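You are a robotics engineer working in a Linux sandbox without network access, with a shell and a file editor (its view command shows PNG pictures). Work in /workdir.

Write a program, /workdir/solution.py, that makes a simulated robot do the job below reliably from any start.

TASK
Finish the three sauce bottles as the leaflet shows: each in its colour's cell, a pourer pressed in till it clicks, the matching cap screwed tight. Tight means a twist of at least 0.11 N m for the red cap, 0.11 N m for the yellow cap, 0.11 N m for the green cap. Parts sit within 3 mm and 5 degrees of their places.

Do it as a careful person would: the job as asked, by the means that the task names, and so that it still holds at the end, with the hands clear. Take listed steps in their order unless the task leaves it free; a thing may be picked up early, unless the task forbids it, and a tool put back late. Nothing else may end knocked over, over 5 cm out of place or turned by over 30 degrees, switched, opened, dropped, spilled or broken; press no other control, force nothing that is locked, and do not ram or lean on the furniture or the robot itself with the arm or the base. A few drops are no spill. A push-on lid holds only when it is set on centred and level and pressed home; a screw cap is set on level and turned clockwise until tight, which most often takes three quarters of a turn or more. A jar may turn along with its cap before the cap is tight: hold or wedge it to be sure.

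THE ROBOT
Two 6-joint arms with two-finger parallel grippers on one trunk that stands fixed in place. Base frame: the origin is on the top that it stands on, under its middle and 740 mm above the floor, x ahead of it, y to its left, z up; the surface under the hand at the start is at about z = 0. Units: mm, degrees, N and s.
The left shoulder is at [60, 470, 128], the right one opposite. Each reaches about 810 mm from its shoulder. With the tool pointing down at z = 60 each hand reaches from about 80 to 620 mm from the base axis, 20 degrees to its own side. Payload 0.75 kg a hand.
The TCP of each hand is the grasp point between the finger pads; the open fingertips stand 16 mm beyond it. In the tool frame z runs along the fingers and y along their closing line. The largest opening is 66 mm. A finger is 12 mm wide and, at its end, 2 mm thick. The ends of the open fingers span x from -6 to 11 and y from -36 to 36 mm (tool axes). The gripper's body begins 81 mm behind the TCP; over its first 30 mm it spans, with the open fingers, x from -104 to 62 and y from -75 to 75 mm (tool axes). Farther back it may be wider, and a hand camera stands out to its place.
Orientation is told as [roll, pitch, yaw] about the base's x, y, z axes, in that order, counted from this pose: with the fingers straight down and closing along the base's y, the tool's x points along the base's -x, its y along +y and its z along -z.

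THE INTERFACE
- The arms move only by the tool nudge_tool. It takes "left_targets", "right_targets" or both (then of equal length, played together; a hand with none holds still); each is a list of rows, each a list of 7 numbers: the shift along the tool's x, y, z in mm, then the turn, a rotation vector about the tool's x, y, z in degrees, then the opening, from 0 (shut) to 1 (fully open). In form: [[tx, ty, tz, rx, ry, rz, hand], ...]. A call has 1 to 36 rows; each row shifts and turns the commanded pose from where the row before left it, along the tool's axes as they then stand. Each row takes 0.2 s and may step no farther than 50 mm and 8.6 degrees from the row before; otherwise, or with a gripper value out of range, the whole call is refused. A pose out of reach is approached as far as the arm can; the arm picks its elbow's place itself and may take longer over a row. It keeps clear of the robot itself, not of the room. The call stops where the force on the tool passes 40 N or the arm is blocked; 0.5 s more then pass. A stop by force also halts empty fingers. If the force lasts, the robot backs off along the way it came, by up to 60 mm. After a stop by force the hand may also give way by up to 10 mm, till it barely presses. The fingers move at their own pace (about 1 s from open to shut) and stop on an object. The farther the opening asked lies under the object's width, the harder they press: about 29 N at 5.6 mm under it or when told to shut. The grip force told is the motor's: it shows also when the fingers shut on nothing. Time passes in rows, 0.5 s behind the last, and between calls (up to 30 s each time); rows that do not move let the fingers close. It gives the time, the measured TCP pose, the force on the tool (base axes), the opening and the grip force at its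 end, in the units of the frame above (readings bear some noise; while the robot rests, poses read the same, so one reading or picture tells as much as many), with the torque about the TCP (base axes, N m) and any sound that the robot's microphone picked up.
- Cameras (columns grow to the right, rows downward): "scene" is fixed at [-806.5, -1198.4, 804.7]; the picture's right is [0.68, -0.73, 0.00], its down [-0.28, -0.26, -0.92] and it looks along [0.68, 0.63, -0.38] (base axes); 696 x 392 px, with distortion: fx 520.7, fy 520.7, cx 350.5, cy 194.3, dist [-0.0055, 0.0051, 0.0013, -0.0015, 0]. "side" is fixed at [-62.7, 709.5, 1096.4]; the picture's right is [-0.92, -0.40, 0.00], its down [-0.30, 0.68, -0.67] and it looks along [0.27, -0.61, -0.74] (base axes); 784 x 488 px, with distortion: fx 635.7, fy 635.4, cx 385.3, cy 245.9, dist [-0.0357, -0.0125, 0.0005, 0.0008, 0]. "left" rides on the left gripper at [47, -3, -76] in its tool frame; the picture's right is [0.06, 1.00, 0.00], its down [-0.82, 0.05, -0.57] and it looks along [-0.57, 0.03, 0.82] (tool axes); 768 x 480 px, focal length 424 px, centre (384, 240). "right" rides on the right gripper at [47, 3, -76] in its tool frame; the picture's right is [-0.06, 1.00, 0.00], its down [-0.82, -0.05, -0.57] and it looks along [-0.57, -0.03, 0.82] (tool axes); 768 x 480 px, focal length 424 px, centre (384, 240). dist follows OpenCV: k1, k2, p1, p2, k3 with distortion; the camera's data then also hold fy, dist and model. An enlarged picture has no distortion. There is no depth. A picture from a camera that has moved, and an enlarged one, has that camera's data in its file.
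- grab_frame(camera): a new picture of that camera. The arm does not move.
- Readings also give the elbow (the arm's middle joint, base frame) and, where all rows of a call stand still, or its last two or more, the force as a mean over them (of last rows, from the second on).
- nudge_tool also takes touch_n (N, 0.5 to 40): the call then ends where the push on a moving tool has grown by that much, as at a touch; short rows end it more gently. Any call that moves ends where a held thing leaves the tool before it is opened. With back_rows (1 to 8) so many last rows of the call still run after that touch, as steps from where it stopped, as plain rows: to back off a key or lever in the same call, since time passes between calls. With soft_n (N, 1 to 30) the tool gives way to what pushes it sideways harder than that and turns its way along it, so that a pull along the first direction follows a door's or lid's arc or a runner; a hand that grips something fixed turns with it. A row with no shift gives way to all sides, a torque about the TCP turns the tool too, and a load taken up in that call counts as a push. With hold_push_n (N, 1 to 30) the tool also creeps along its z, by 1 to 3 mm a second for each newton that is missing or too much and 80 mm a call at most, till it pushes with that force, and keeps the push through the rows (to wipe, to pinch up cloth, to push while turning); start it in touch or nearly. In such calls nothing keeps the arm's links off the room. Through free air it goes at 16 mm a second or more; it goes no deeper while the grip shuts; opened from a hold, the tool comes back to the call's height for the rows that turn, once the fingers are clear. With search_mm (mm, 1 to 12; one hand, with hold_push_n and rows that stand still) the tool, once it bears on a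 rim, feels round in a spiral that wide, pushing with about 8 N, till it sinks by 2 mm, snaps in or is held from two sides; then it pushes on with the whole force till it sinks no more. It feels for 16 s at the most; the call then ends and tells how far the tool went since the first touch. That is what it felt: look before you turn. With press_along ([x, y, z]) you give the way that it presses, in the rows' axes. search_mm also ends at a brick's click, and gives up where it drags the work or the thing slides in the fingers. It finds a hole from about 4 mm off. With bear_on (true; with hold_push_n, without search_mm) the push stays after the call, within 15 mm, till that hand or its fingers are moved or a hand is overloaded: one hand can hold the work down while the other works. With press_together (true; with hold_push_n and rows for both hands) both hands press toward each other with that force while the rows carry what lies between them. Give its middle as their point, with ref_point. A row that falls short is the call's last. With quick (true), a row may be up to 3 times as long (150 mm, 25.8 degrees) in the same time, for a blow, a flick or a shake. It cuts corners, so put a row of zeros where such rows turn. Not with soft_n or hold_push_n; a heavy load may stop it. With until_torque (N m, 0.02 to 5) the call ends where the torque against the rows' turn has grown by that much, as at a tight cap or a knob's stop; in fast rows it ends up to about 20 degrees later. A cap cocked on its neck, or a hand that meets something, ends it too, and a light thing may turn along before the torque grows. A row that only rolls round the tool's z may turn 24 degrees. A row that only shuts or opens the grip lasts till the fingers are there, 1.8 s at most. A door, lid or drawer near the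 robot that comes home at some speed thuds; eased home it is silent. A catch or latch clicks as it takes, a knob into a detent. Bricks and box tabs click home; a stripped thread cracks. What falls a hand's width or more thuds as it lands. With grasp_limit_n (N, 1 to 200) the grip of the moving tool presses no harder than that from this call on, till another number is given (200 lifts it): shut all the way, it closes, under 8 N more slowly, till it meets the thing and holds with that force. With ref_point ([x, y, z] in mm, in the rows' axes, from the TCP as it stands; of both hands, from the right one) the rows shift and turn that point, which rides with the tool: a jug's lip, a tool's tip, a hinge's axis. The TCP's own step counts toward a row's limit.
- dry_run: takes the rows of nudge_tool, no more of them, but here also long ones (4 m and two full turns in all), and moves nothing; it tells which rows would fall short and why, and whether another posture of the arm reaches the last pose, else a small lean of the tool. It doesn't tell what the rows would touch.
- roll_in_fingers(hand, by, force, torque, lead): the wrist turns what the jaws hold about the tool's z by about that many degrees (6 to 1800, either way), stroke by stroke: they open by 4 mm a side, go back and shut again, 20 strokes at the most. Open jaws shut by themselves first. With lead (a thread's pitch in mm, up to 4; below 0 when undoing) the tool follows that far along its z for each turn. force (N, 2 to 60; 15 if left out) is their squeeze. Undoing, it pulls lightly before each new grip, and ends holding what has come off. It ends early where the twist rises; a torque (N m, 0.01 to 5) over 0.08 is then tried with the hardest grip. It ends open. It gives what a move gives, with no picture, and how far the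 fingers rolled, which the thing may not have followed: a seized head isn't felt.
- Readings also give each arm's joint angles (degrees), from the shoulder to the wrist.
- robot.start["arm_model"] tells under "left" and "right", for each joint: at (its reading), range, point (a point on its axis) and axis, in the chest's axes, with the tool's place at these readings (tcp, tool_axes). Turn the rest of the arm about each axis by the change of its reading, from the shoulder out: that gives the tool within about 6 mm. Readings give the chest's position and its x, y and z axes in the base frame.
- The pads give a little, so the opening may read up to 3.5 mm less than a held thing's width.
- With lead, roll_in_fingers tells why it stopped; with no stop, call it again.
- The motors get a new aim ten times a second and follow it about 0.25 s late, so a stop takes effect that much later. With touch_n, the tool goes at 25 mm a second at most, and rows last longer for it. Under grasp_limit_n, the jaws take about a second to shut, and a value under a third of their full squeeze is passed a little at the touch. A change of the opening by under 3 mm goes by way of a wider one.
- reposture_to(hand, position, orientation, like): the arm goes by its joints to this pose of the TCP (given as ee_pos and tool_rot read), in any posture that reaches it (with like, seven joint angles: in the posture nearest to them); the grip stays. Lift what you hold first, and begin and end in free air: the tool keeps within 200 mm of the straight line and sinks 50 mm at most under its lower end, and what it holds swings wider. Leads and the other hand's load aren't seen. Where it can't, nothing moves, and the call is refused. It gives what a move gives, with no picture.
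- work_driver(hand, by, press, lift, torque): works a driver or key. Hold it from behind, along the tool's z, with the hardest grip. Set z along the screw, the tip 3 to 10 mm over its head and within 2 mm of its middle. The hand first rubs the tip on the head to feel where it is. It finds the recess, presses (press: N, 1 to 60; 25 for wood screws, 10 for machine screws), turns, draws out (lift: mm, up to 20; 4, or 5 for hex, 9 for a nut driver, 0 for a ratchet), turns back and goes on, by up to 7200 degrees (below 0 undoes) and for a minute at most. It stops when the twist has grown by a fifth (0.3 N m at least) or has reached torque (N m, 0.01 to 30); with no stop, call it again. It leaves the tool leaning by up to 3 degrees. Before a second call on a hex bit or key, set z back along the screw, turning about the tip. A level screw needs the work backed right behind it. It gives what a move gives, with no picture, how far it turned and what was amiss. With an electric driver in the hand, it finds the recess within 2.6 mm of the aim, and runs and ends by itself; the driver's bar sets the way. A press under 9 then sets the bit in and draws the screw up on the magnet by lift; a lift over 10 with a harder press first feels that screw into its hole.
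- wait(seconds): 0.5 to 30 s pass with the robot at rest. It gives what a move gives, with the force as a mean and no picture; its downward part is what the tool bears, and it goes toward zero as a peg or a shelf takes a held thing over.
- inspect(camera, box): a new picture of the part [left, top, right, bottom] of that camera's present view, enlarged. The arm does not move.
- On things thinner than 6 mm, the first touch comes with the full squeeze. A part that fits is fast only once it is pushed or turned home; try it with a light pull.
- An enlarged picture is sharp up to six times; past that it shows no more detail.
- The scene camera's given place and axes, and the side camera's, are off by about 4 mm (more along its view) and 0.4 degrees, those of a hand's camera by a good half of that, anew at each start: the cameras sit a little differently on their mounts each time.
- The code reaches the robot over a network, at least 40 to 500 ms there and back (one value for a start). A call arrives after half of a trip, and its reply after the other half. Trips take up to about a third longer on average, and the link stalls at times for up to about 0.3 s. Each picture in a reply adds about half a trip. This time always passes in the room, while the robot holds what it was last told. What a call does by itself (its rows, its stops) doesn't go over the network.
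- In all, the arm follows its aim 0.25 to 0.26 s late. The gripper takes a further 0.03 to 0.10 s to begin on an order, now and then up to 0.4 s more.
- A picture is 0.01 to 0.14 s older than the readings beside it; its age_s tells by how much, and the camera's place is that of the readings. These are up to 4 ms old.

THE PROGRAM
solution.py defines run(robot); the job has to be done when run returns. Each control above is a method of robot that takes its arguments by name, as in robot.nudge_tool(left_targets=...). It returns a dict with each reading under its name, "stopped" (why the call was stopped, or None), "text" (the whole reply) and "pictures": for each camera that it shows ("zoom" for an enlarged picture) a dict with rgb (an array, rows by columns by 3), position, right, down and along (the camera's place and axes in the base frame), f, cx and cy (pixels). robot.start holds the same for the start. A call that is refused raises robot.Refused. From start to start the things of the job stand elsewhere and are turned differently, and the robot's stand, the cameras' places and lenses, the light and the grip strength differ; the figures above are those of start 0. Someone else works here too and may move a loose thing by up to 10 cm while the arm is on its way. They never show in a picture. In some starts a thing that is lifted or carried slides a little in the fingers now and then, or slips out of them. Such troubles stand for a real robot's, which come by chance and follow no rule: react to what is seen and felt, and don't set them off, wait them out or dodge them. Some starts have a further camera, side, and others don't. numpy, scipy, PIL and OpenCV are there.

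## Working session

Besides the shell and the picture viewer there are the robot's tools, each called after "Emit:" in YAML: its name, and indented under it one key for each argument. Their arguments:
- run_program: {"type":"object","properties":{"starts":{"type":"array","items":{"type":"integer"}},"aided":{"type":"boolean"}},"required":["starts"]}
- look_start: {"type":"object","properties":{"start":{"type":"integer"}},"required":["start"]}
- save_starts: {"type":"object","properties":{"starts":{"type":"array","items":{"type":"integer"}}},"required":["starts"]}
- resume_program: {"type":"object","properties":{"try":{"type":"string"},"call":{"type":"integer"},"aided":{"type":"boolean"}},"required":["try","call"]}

Start 0 reads:
clock: 0.0
left_ee_pos: [282.2, 67.3, 267.8]
left_tool_rot: [0.7, 0.4, -0.1]
left_force: [1.2, 0.3, 0.5]
left_ft_torque: [0.03, 0.04, 0.0]
left_finger_gap: 65.7
left_gripper_force: 0.0
left_joint angles: [61.1, 24.0, 0.0, 48.6, 0.1, 108.2, 60.9]
left_elbow: [146.7, 316.2, 378.0]
right_ee_pos: [367.3, -267.7, 255.3]
right_tool_rot: [-0.3, 0.4, 0.0]
right_force: [0.3, 0.1, 0.0]
right_ft_torque: [-0.04, 0.0, -0.01]
right_finger_gap: 65.8
right_gripper_force: 0.0
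right_joint angles: [33.4, 2.3, 0.0, 82.1, 0.0, 96.2, 33.3]
right_elbow: [120.6, -430.7, 426.0]
chest position: [-0.0, 0.1, 127.8]
chest axes: [[1.0, 0.0, 0.0], [0.0, 1.0, 0.0], [0.0, 0.0, 1.0]]
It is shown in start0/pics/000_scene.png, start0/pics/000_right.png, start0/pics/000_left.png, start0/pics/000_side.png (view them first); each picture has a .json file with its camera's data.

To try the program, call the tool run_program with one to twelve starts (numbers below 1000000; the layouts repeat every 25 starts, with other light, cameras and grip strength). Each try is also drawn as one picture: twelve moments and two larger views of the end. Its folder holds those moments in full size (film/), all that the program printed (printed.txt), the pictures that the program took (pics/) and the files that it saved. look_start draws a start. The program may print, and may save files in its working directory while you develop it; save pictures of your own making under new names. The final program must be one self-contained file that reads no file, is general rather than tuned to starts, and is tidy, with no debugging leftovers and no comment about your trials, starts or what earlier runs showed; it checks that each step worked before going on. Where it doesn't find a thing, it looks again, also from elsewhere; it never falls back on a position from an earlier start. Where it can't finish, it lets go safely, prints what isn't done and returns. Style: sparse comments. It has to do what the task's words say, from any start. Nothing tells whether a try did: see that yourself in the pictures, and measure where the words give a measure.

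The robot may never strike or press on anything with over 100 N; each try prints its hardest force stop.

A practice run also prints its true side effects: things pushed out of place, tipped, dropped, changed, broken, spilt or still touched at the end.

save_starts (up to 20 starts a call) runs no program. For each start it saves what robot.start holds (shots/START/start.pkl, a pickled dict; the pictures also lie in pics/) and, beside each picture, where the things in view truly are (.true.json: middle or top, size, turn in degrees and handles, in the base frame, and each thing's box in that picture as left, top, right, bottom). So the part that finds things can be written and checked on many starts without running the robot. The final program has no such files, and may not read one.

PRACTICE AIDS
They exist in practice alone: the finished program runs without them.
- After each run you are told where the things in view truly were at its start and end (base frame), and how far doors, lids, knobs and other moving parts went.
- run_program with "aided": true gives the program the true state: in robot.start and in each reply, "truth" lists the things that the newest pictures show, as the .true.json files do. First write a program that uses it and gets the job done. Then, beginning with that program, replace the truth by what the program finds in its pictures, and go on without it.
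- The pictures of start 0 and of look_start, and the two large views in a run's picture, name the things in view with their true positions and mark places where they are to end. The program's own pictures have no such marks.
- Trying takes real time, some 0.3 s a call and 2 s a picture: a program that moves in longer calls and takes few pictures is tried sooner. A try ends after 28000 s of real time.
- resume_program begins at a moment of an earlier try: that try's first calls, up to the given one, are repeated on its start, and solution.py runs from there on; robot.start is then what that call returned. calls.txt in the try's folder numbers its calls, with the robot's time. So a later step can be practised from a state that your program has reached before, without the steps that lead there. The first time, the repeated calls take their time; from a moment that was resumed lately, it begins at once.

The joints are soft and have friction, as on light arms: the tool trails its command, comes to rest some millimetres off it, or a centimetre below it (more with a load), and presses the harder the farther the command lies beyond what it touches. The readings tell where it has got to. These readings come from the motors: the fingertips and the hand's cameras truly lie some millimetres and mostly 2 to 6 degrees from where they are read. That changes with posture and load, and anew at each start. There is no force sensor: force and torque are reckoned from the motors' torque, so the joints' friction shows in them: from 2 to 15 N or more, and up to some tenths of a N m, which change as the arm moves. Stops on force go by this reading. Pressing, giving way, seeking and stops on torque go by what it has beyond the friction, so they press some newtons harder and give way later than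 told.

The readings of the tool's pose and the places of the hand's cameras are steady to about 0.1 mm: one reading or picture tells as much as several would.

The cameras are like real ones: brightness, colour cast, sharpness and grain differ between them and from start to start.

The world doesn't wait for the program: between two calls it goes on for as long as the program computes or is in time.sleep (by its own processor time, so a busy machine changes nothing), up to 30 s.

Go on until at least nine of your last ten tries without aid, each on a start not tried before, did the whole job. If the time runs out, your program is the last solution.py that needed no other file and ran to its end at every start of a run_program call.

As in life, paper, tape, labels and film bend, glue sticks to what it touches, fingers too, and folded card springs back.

```bash
cd /workdir; ls -laR . | head -50; for f in start0/pics/*.json; do echo $f; cat $f; echo; done; nproc; free -g; python3 -V
```

```text
.:
total 16
drwxr-xr-x  4 agent agent 4096 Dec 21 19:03 .
drwxr-xr-x 22 root  root  4096 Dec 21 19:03 ..
drwxr-xr-x  2 agent agent 4096 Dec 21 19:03 pics
drwxr-xr-x  3 agent agent 4096 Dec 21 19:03 start0

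./pics:
total 8
drwxr-xr-x 2 agent agent 4096 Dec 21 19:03 .
drwxr-xr-x 4 agent agent 4096 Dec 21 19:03 ..

./start0:
total 12
drwxr-xr-x 3 agent agent 4096 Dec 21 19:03 .
drwxr-xr-x 4 agent agent 4096 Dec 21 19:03 ..
drwxr-xr-x 2 agent agent 4096 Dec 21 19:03 pics

./start0/pics:
total 1760
drwxr-xr-x 2 agent agent   4096 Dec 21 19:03 .
drwxr-xr-x 3 agent agent   4096 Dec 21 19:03 ..
-rw-r--r-- 1 agent agent    194 Jan  1  1970 000_left.json
-rw-r--r-- 1 agent agent 467258 Jan  1  1970 000_left.png
-rw-r--r-- 1 agent agent    194 Jan  1  1970 000_right.json
-rw-r--r-- 1 agent agent 434785 Jan  1  1970 000_right.png
-rw-r--r-- 1 agent agent    276 Jan  1  1970 000_scene.json
-rw-r--r-- 1 agent agent 358108 Jan  1  1970 000_scene.png
-rw-r--r-- 1 agent agent    276 Jan  1  1970 000_side.json
-rw-r--r-- 1 agent agent 504308 Jan  1  1970 000_side.png
start0/pics/000_left.json
{"position": [235.9, 64.1, 343.7], "right": [-0.0575, 0.9982, 0.0106], "down": [0.8209, 0.0412, 0.5696], "along": [0.5681, 0.0415, -0.8219], "f": 424.5, "cx": 384.0, "cy": 240.0, "age_s": 0.051}
start0/pics/000_right.json
{"position": [321.7, -263.8, 330.3], "right": [0.0598, 0.9982, -0.0073], "down": [0.821, -0.045, 0.5692], "along": [0.5679, -0.04, -0.8222], "f": 424.5, "cx": 384.0, "cy": 240.0, "age_s": 0.035}
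start0/pics/000_scene.json
{"position": [-806.5, -1198.4, 804.7], "right": [0.6836, -0.7299, 0.0], "down": [-0.2777, -0.2601, -0.9248], "along": [0.675, 0.6322, -0.3804], "f": 520.7, "cx": 350.5, "cy": 194.3, "fy": 520.7, "dist": [-0.0055, 0.0051, 0.0013, -0.0015, 0], "model": "radial", "age_s": 0.086}
start0/pics/000_side.json
{"position": [-62.7, 709.5, 1096.4], "right": [-0.9157, -0.4018, 0.0], "down": [-0.2986, 0.6807, -0.6689], "along": [0.2687, -0.6126, -0.7433], "f": 635.7, "cx": 385.3, "cy": 245.9, "fy": 635.4, "dist": [-0.0357, -0.0125, 0.0005, 0.0008, 0], "model": "radial", "age_s": 0.108}
2
               total        used        free      shared  buff/cache   available
Mem:               3           0           3           0           0           3
Swap:              0           0           0
Python 3.13.15
```

View /workdir/start0/pics/000_scene.png

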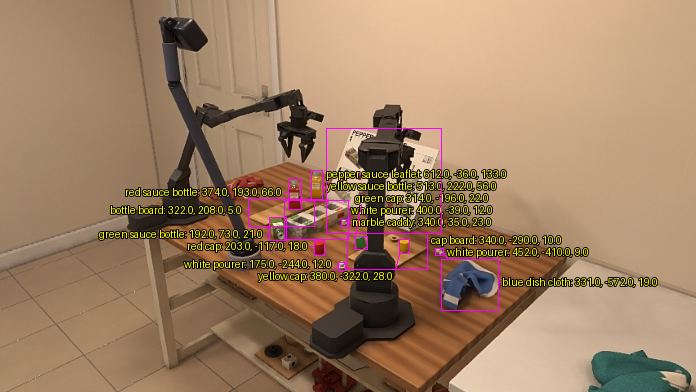

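View /workdir/start0/pics/000_side.png

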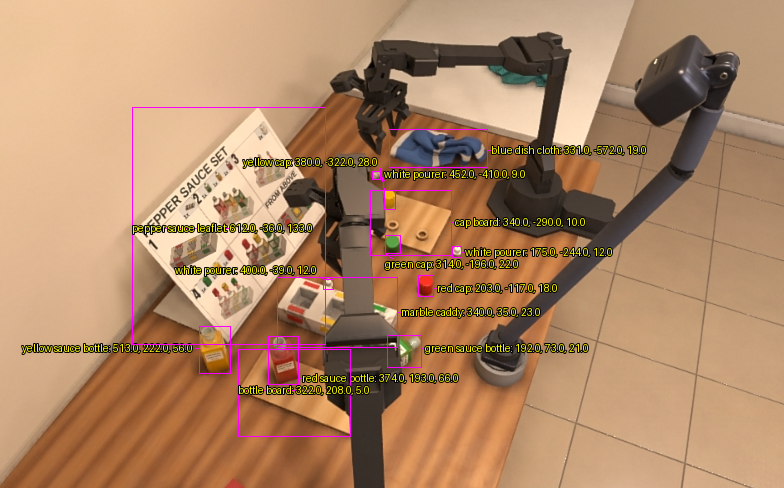

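View /workdir/start0/pics/000_left.png

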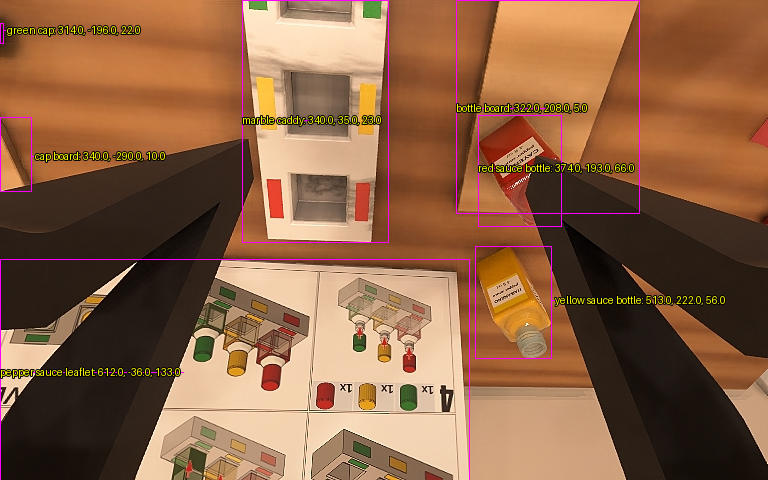

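View /workdir/start0/pics/000_right.png

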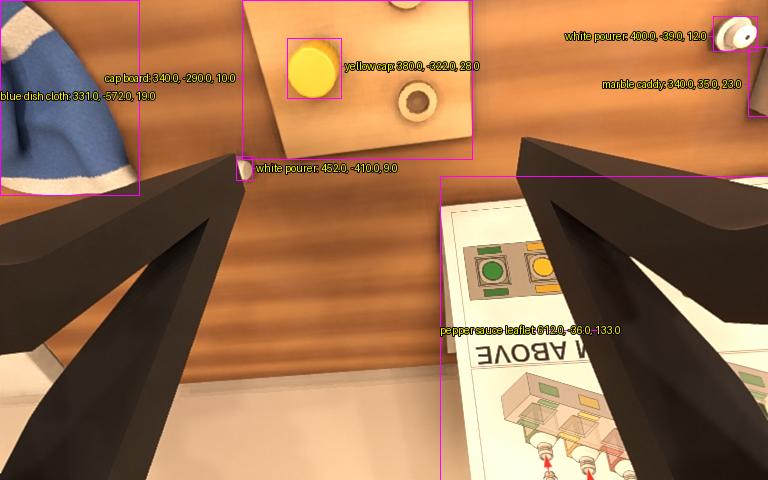

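Emit:
save_starts:
  starts: [0,1,2,3,4,5,6,7,8,9,10,11,12,13,14,15,16,17,18,19]

```text
shots/0: start.pkl, pics/000_scene.true.json, pics/000_right.true.json, pics/000_left.true.json, pics/000_side.true.json
shots/1: start.pkl, pics/000_scene.true.json, pics/000_right.true.json, pics/000_left.true.json, pics/000_side.true.json
shots/2: start.pkl, pics/000_scene.true.json, pics/000_right.true.json, pics/000_left.true.json, pics/000_side.true.json
shots/3: start.pkl, pics/000_scene.true.json, pics/000_right.true.json, pics/000_left.true.json, pics/000_side.true.json
shots/4: start.pkl, pics/000_scene.true.json, pics/000_right.true.json, pics/000_left.true.json, pics/000_side.true.json
shots/5: start.pkl, pics/000_scene.true.json, pics/000_right.true.json, pics/000_left.true.json, pics/000_side.true.json
shots/6: start.pkl, pics/000_scene.true.json, pics/000_right.true.json, pics/000_left.true.json, pics/000_side.true.json
shots/7: start.pkl, pics/000_scene.true.json, pics/000_right.true.json, pics/000_left.true.json, pics/000_side.true.json
shots/8: start.pkl, pics/000_scene.true.json, pics/000_right.true.json, pics/000_left.true.json, pics/000_side.true.json
shots/9: start.pkl, pics/000_scene.true.json, pics/000_right.true.json, pics/000_left.true.json, pics/000_side.true.json
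shots/10: start.pkl, pics/000_scene.true.json, pics/000_right.true.json, pics/000_left.true.json, pics/000_side.true.json
shots/11: start.pkl, pics/000_scene.true.json, pics/000_right.true.json, pics/000_left.true.json, pics/000_side.true.json
shots/12: start.pkl, pics/000_scene.true.json, pics/000_right.true.json, pics/000_left.true.json, pics/000_side.true.json
shots/13: start.pkl, pics/000_scene.true.json, pics/000_right.true.json, pics/000_left.true.json, pics/000_side.true.json
shots/14: start.pkl, pics/000_scene.true.json, pics/000_right.true.json, pics/000_left.true.json, pics/000_side.true.json
shots/15: start.pkl, pics/000_scene.true.json, pics/000_right.true.json, pics/000_left.true.json, pics/000_side.true.json
shots/16: start.pkl, pics/000_scene.true.json, pics/000_right.true.json, pics/000_left.true.json, pics/000_side.true.json
shots/17: start.pkl, pics/000_scene.true.json, pics/000_right.true.json, pics/000_left.true.json, pics/000_side.true.json
shots/18: start.pkl, pics/000_scene.true.json, pics/000_right.true.json, pics/000_left.true.json, pics/000_side.true.json
shots/19: start.pkl, pics/000_scene.true.json, pics/000_right.true.json, pics/000_left.true.json, pics/000_side.true.json
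```

Emit:
save_starts:
  starts: [20,21,22,23,24,25,26,27,28,29,30,31,32,33,34,35,36,37,38,39]

```text
shots/20: start.pkl, pics/000_scene.true.json, pics/000_right.true.json, pics/000_left.true.json, pics/000_side.true.json
shots/21: start.pkl, pics/000_scene.true.json, pics/000_right.true.json, pics/000_left.true.json, pics/000_side.true.json
shots/22: start.pkl, pics/000_scene.true.json, pics/000_right.true.json, pics/000_left.true.json, pics/000_side.true.json
shots/23: start.pkl, pics/000_scene.true.json, pics/000_right.true.json, pics/000_left.true.json, pics/000_side.true.json
shots/24: start.pkl, pics/000_scene.true.json, pics/000_right.true.json, pics/000_left.true.json, pics/000_side.true.json
shots/25: start.pkl, pics/000_scene.true.json, pics/000_right.true.json, pics/000_left.true.json, pics/000_side.true.json
shots/26: start.pkl, pics/000_scene.true.json, pics/000_right.true.json, pics/000_left.true.json, pics/000_side.true.json
shots/27: start.pkl, pics/000_scene.true.json, pics/000_right.true.json, pics/000_left.true.json, pics/000_side.true.json
shots/28: start.pkl, pics/000_scene.true.json, pics/000_right.true.json, pics/000_left.true.json, pics/000_side.true.json
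shots/29: start.pkl, pics/000_scene.true.json, pics/000_right.true.json, pics/000_left.true.json, pics/000_side.true.json
shots/30: start.pkl, pics/000_scene.true.json, pics/000_right.true.json, pics/000_left.true.json, pics/000_side.true.json
shots/31: start.pkl, pics/000_scene.true.json, pics/000_right.true.json, pics/000_left.true.json, pics/000_side.true.json
shots/32: start.pkl, pics/000_scene.true.json, pics/000_right.true.json, pics/000_left.true.json, pics/000_side.true.json
shots/33: start.pkl, pics/000_scene.true.json, pics/000_right.true.json, pics/000_left.true.json, pics/000_side.true.json
shots/34: start.pkl, pics/000_scene.true.json, pics/000_right.true.json, pics/000_left.true.json, pics/000_side.true.json
shots/35: start.pkl, pics/000_scene.true.json, pics/000_right.true.json, pics/000_left.true.json, pics/000_side.true.json
shots/36: start.pkl, pics/000_scene.true.json, pics/000_right.true.json, pics/000_left.true.json, pics/000_side.true.json
shots/37: start.pkl, pics/000_scene.true.json, pics/000_right.true.json, pics/000_left.true.json, pics/000_side.true.json
shots/38: start.pkl, pics/000_scene.true.json, pics/000_right.true.json, pics/000_left.true.json, pics/000_side.true.json
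shots/39: start.pkl, pics/000_scene.true.json, pics/000_right.true.json, pics/000_left.true.json, pics/000_side.true.json
```

```bash
cd /workdir; ls shots/0 shots/0/pics; cat shots/0/pics/000_scene.true.json; echo; python3 -c "
import pickle
s=pickle.load(open('shots/0/start.pkl','rb'))
for k,v in s.items():
    if k=='pictures':
        for c,p in v.items(): print(c,{a:(b.shape if a=='rgb' else b) for a,b in p.items()})
    else: print(k,':',v)
"; pip list 2>/dev/null
```

```text
shots/0:
pics
start.pkl

shots/0/pics:
000_left.json
000_left.png
000_left.true.json
000_right.json
000_right.png
000_right.true.json
000_scene.json
000_scene.png
000_scene.true.json
000_side.json
000_side.png
000_side.true.json
{"time_s": 0.0, "things": [{"name": "marble caddy", "centre": [340.0, 35.0, 23.0], "size": [232.0, 88.0, 46.0], "yaw": -179.0, "tilt": 0, "foot_top_z": [0.0, 46.0], "box": [284, 200, 348, 239]}, {"name": "red sauce bottle", "centre": [374.0, 193.0, 66.0], "size": [42.0, 42.0, 112.0], "yaw": 134.0, "tilt": 0, "foot_top_z": [10.0, 122.0], "box": [288, 179, 301, 209]}, {"name": "yellow sauce bottle", "centre": [513.0, 222.0, 56.0], "size": [42.0, 42.0, 112.0], "yaw": 130.0, "tilt": 0, "foot_top_z": [0.0, 112.0], "box": [311, 170, 322, 199]}, {"name": "green sauce bottle", "centre": [192.0, 73.0, 21.0], "size": [42.0, 42.0, 112.0], "yaw": -118.0, "tilt": 90, "foot_top_z": [0.0, 42.0], "box": [269, 217, 286, 240]}, {"name": "white pourer", "centre": [175.0, -244.0, 12.0], "size": [20.0, 20.0, 24.0], "yaw": -118.0, "tilt": 0, "foot_top_z": [0.0, 24.0], "box": [338, 262, 345, 270]}, {"name": "red cap", "centre": [203.0, -117.0, 18.0], "size": [31.0, 31.0, 35.0], "yaw": 59.0, "tilt": 0, "foot_top_z": [0.0, 35.0], "box": [314, 240, 324, 255]}, {"name": "white pourer", "centre":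 [452.0, -410.0, 9.0], "size": [20.0, 20.0, 24.0], "yaw": 175.0, "tilt": 109, "foot_top_z": [-4.0, 23.0], "box": [435, 248, 443, 255]}, {"name": "yellow cap", "centre": [380.0, -322.0, 28.0], "size": [31.0, 31.0, 35.0], "yaw": -70.0, "tilt": 0, "foot_top_z": [10.0, 45.0], "box": [399, 239, 409, 253]}, {"name": "white pourer", "centre": [400.0, -39.0, 12.0], "size": [20.0, 20.0, 24.0], "yaw": 168.0, "tilt": 0, "foot_top_z": [0.0, 24.0], "box": [341, 219, 347, 226]}, {"name": "green cap", "centre": [314.0, -196.0, 22.0], "size": [31.0, 31.0, 35.0], "yaw": -114.0, "tilt": 21, "foot_top_z": [-2.0, 45.0], "box": [355, 236, 367, 249]}, {"name": "cap board", "centre": [340.0, -290.0, 10.0], "size": [150.0, 220.0, 20.0], "yaw": -90.0, "tilt": 0, "foot_top_z": [0.0, 20.0], "box": [347, 233, 427, 269]}, {"name": "bottle board", "centre": [322.0, 208.0, 5.0], "size": [100.0, 240.0, 10.0], "yaw": -89.0, "tilt": 0, "foot_top_z": [0.0, 10.0], "box": [248, 199, 314, 226]}, {"name": "pepper sauce leaflet", "centre": [612.0, -36.0, 133.0], "size": [420.0, 193.0, 265.0], "yaw": -91.0, "tilt": 0, "foot_top_z": [0.0, 265.0], "box": [326, 128, 441, 233]}, {"name": "blue dish cloth", "centre": [331.0, -572.0, 19.0], "corners": [[226.0, -572.0, 1.0], [221.0, -618.0, 6.0], [440.0, -611.0, 13.0], [451.0, -498.0, 16.0]], "top_z": 60.0, "box": [441, 259, 498, 310]}]}
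stopped : None
text : clock: 0.0
left_ee_pos: [282.2, 67.3, 267.8]
left_tool_rot: [0.7, 0.4, -0.1]
left_force: [1.2, 0.3, 0.5]
left_ft_torque: [0.03, 0.04, 0.0]
left_finger_gap: 65.7
left_gripper_force: 0.0
left_joint angles: [61.1, 24.0, 0.0, 48.6, 0.1, 108.2, 60.9]
left_elbow: [146.7, 316.2, 378.0]
right_ee_pos: [367.3, -267.7, 255.3]
right_tool_rot: [-0.3, 0.4, 0.0]
right_force: [0.3, 0.1, 0.0]
right_ft_torque: [-0.04, 0.0, -0.01]
right_finger_gap: 65.8
right_gripper_force: 0.0
right_joint angles: [33.4, 2.3, 0.0, 82.1, 0.0, 96.2, 33.3]
right_elbow: [120.6, -430.7, 426.0]
chest position: [-0.0, 0.1, 127.8]
chest axes: [[1.0, 0.0, 0.0], [0.0, 1.0, 0.0], [0.0, 0.0, 1.0]]
clock : 0.0
left_ee_pos : [282.2, 67.3, 267.8]
left_tool_rot : [0.7, 0.4, -0.1]
left_force : [1.2, 0.3, 0.5]
left_ft_torque : [0.03, 0.04, 0.0]
left_finger_gap : 65.7
left_gripper_force : 0.0
left_joint angles : [61.1, 24.0, 0.0, 48.6, 0.1, 108.2, 60.9]
left_elbow : [146.7, 316.2, 378.0]
right_ee_pos : [367.3, -267.7, 255.3]
right_tool_rot : [-0.3, 0.4, 0.0]
right_force : [0.3, 0.1, 0.0]
right_ft_torque : [-0.04, 0.0, -0.01]
right_finger_gap : 65.8
right_gripper_force : 0.0
right_joint angles : [33.4, 2.3, 0.0, 82.1, 0.0, 96.2, 33.3]
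right_elbow : [120.6, -430.7, 426.0]
chest position : [-0.0, 0.1, 127.8]
chest axes : [[1.0, 0.0, 0.0], [0.0, 1.0, 0.0], [0.0, 0.0, 1.0]]
scene {'position': array([ -806.5, -1198.4,   804.7]), 'right': array([ 0.6836, -0.7299,  0.    ]), 'down': array([-0.2777, -0.2601, -0.9248]), 'along': array([ 0.675 ,  0.6322, -0.3804]), 'f': 520.7, 'cx': 350.5, 'cy': 194.3, 'fy': 520.7, 'dist': array([-0.0055,  0.0051,  0.0013, -0.0015,  0.    ]), 'model': 'radial', 'age_s': 0.086, 'rgb': (392, 696, 3)}
right {'position': array([ 321.7, -263.8,  330.3]), 'right': array([ 0.0598,  0.9982, -0.0073]), 'down': array([ 0.821 , -0.045 ,  0.5692]), 'along': array([ 0.5679, -0.04  , -0.8222]), 'f': 424.5, 'cx': 384.0, 'cy': 240.0, 'age_s': 0.035, 'rgb': (480, 768, 3)}
left {'position': array([235.9,  64.1, 343.7]), 'right': array([-0.0575,  0.9982,  0.0106]), 'down': array([0.8209, 0.0412, 0.5696]), 'along': array([ 0.5681,  0.0415, -0.8219]), 'f': 424.5, 'cx': 384.0, 'cy': 240.0, 'age_s': 0.051, 'rgb': (480, 768, 3)}
side {'position': array([ -62.7,  709.5, 1096.4]), 'right': array([-0.9157, -0.4018,  0.    ]), 'down': array([-0.2986,  0.6807, -0.6689]), 'along': array([ 0.2687, -0.6126, -0.7433]), 'f': 635.7, 'cx': 385.3, 'cy': 245.9, 'fy': 635.4, 'dist': array([-0.0357, -0.0125,  0.0005,  0.0008,  0.    ]), 'model': 'radial', 'age_s': 0.108, 'rgb': (488, 784, 3)}
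arm_model : {'left': {'at': [61.07, 23.97, 0.0, 48.63, 0.1, 108.19, 60.95], 'range': [[-175.0, 175.0], [-104.0, 70.0], [0.0, 0.0], [2.0, 178.0], [-175.0, 175.0], [-105.0, 126.0], [-175.0, 175.0]], 'point': [[60.0, 470.0, -48.0], [60.0, 470.0, 0.0], [60.0, 470.0, 0.0], [145.3, 315.7, 250.0], [237.6, 148.7, 309.7], [283.8, 65.1, 339.6], [282.9, 66.3, 234.9]], 'axis': [[0.0, 0.0, -1.0], [0.8752, 0.4838, 0.0], [0.0, 0.0, 0.0], [0.8752, 0.4838, 0.0], [-0.4617, 0.8352, -0.2989], [0.8754, 0.4833, -0.0016], [0.0082, -0.0115, 0.9999]], 'slides': [False, False, False, False, False, False, False], 'tcp': [282.2, 67.4, 139.9], 'tool_axes': [[-1.0, 0.0017, 0.0074], [0.0018, 0.9999, 0.0114], [-0.0074, 0.0114, -0.9999]]}, 'right': {'at': [33.36, 2.25, 0.0, 82.11, -0.01, 96.21, 33.3], 'range': [[-175.0, 175.0], [-104.0, 70.0], [0.0, 0.0], [2.0, 178.0], [-175.0, 175.0], [-105.0, 126.0], [-175.0, 175.0]], 'point': [[60.0, -470.0, -48.0], [60.0, -470.0, 0.0], [60.0, -470.0, 0.0], [119.5, -430.8, 297.5], [285.8, -321.3, 317.1], [368.9, -266.6, 326.9], [368.0, -267.2, 222.2]], 'axis': [[0.0, 0.0, 1.0], [-0.5499, 0.8352, 0.0], [0.0, 0.0, 0.0], [-0.5499, 0.8352, 0.0], [0.8312, 0.5473, 0.0982], [-0.5499, 0.8352, -0.0002], [-0.0082, -0.0056, -1.0]], 'slides': [False, False, False, False, False, False, False], 'tcp': [367.3, -267.7, 127.2], 'tool_axes': [[-1.0, -0.0002, 0.0074], [-0.0002, 1.0, -0.0056], [-0.0074, -0.0056, -1.0]]}}
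```

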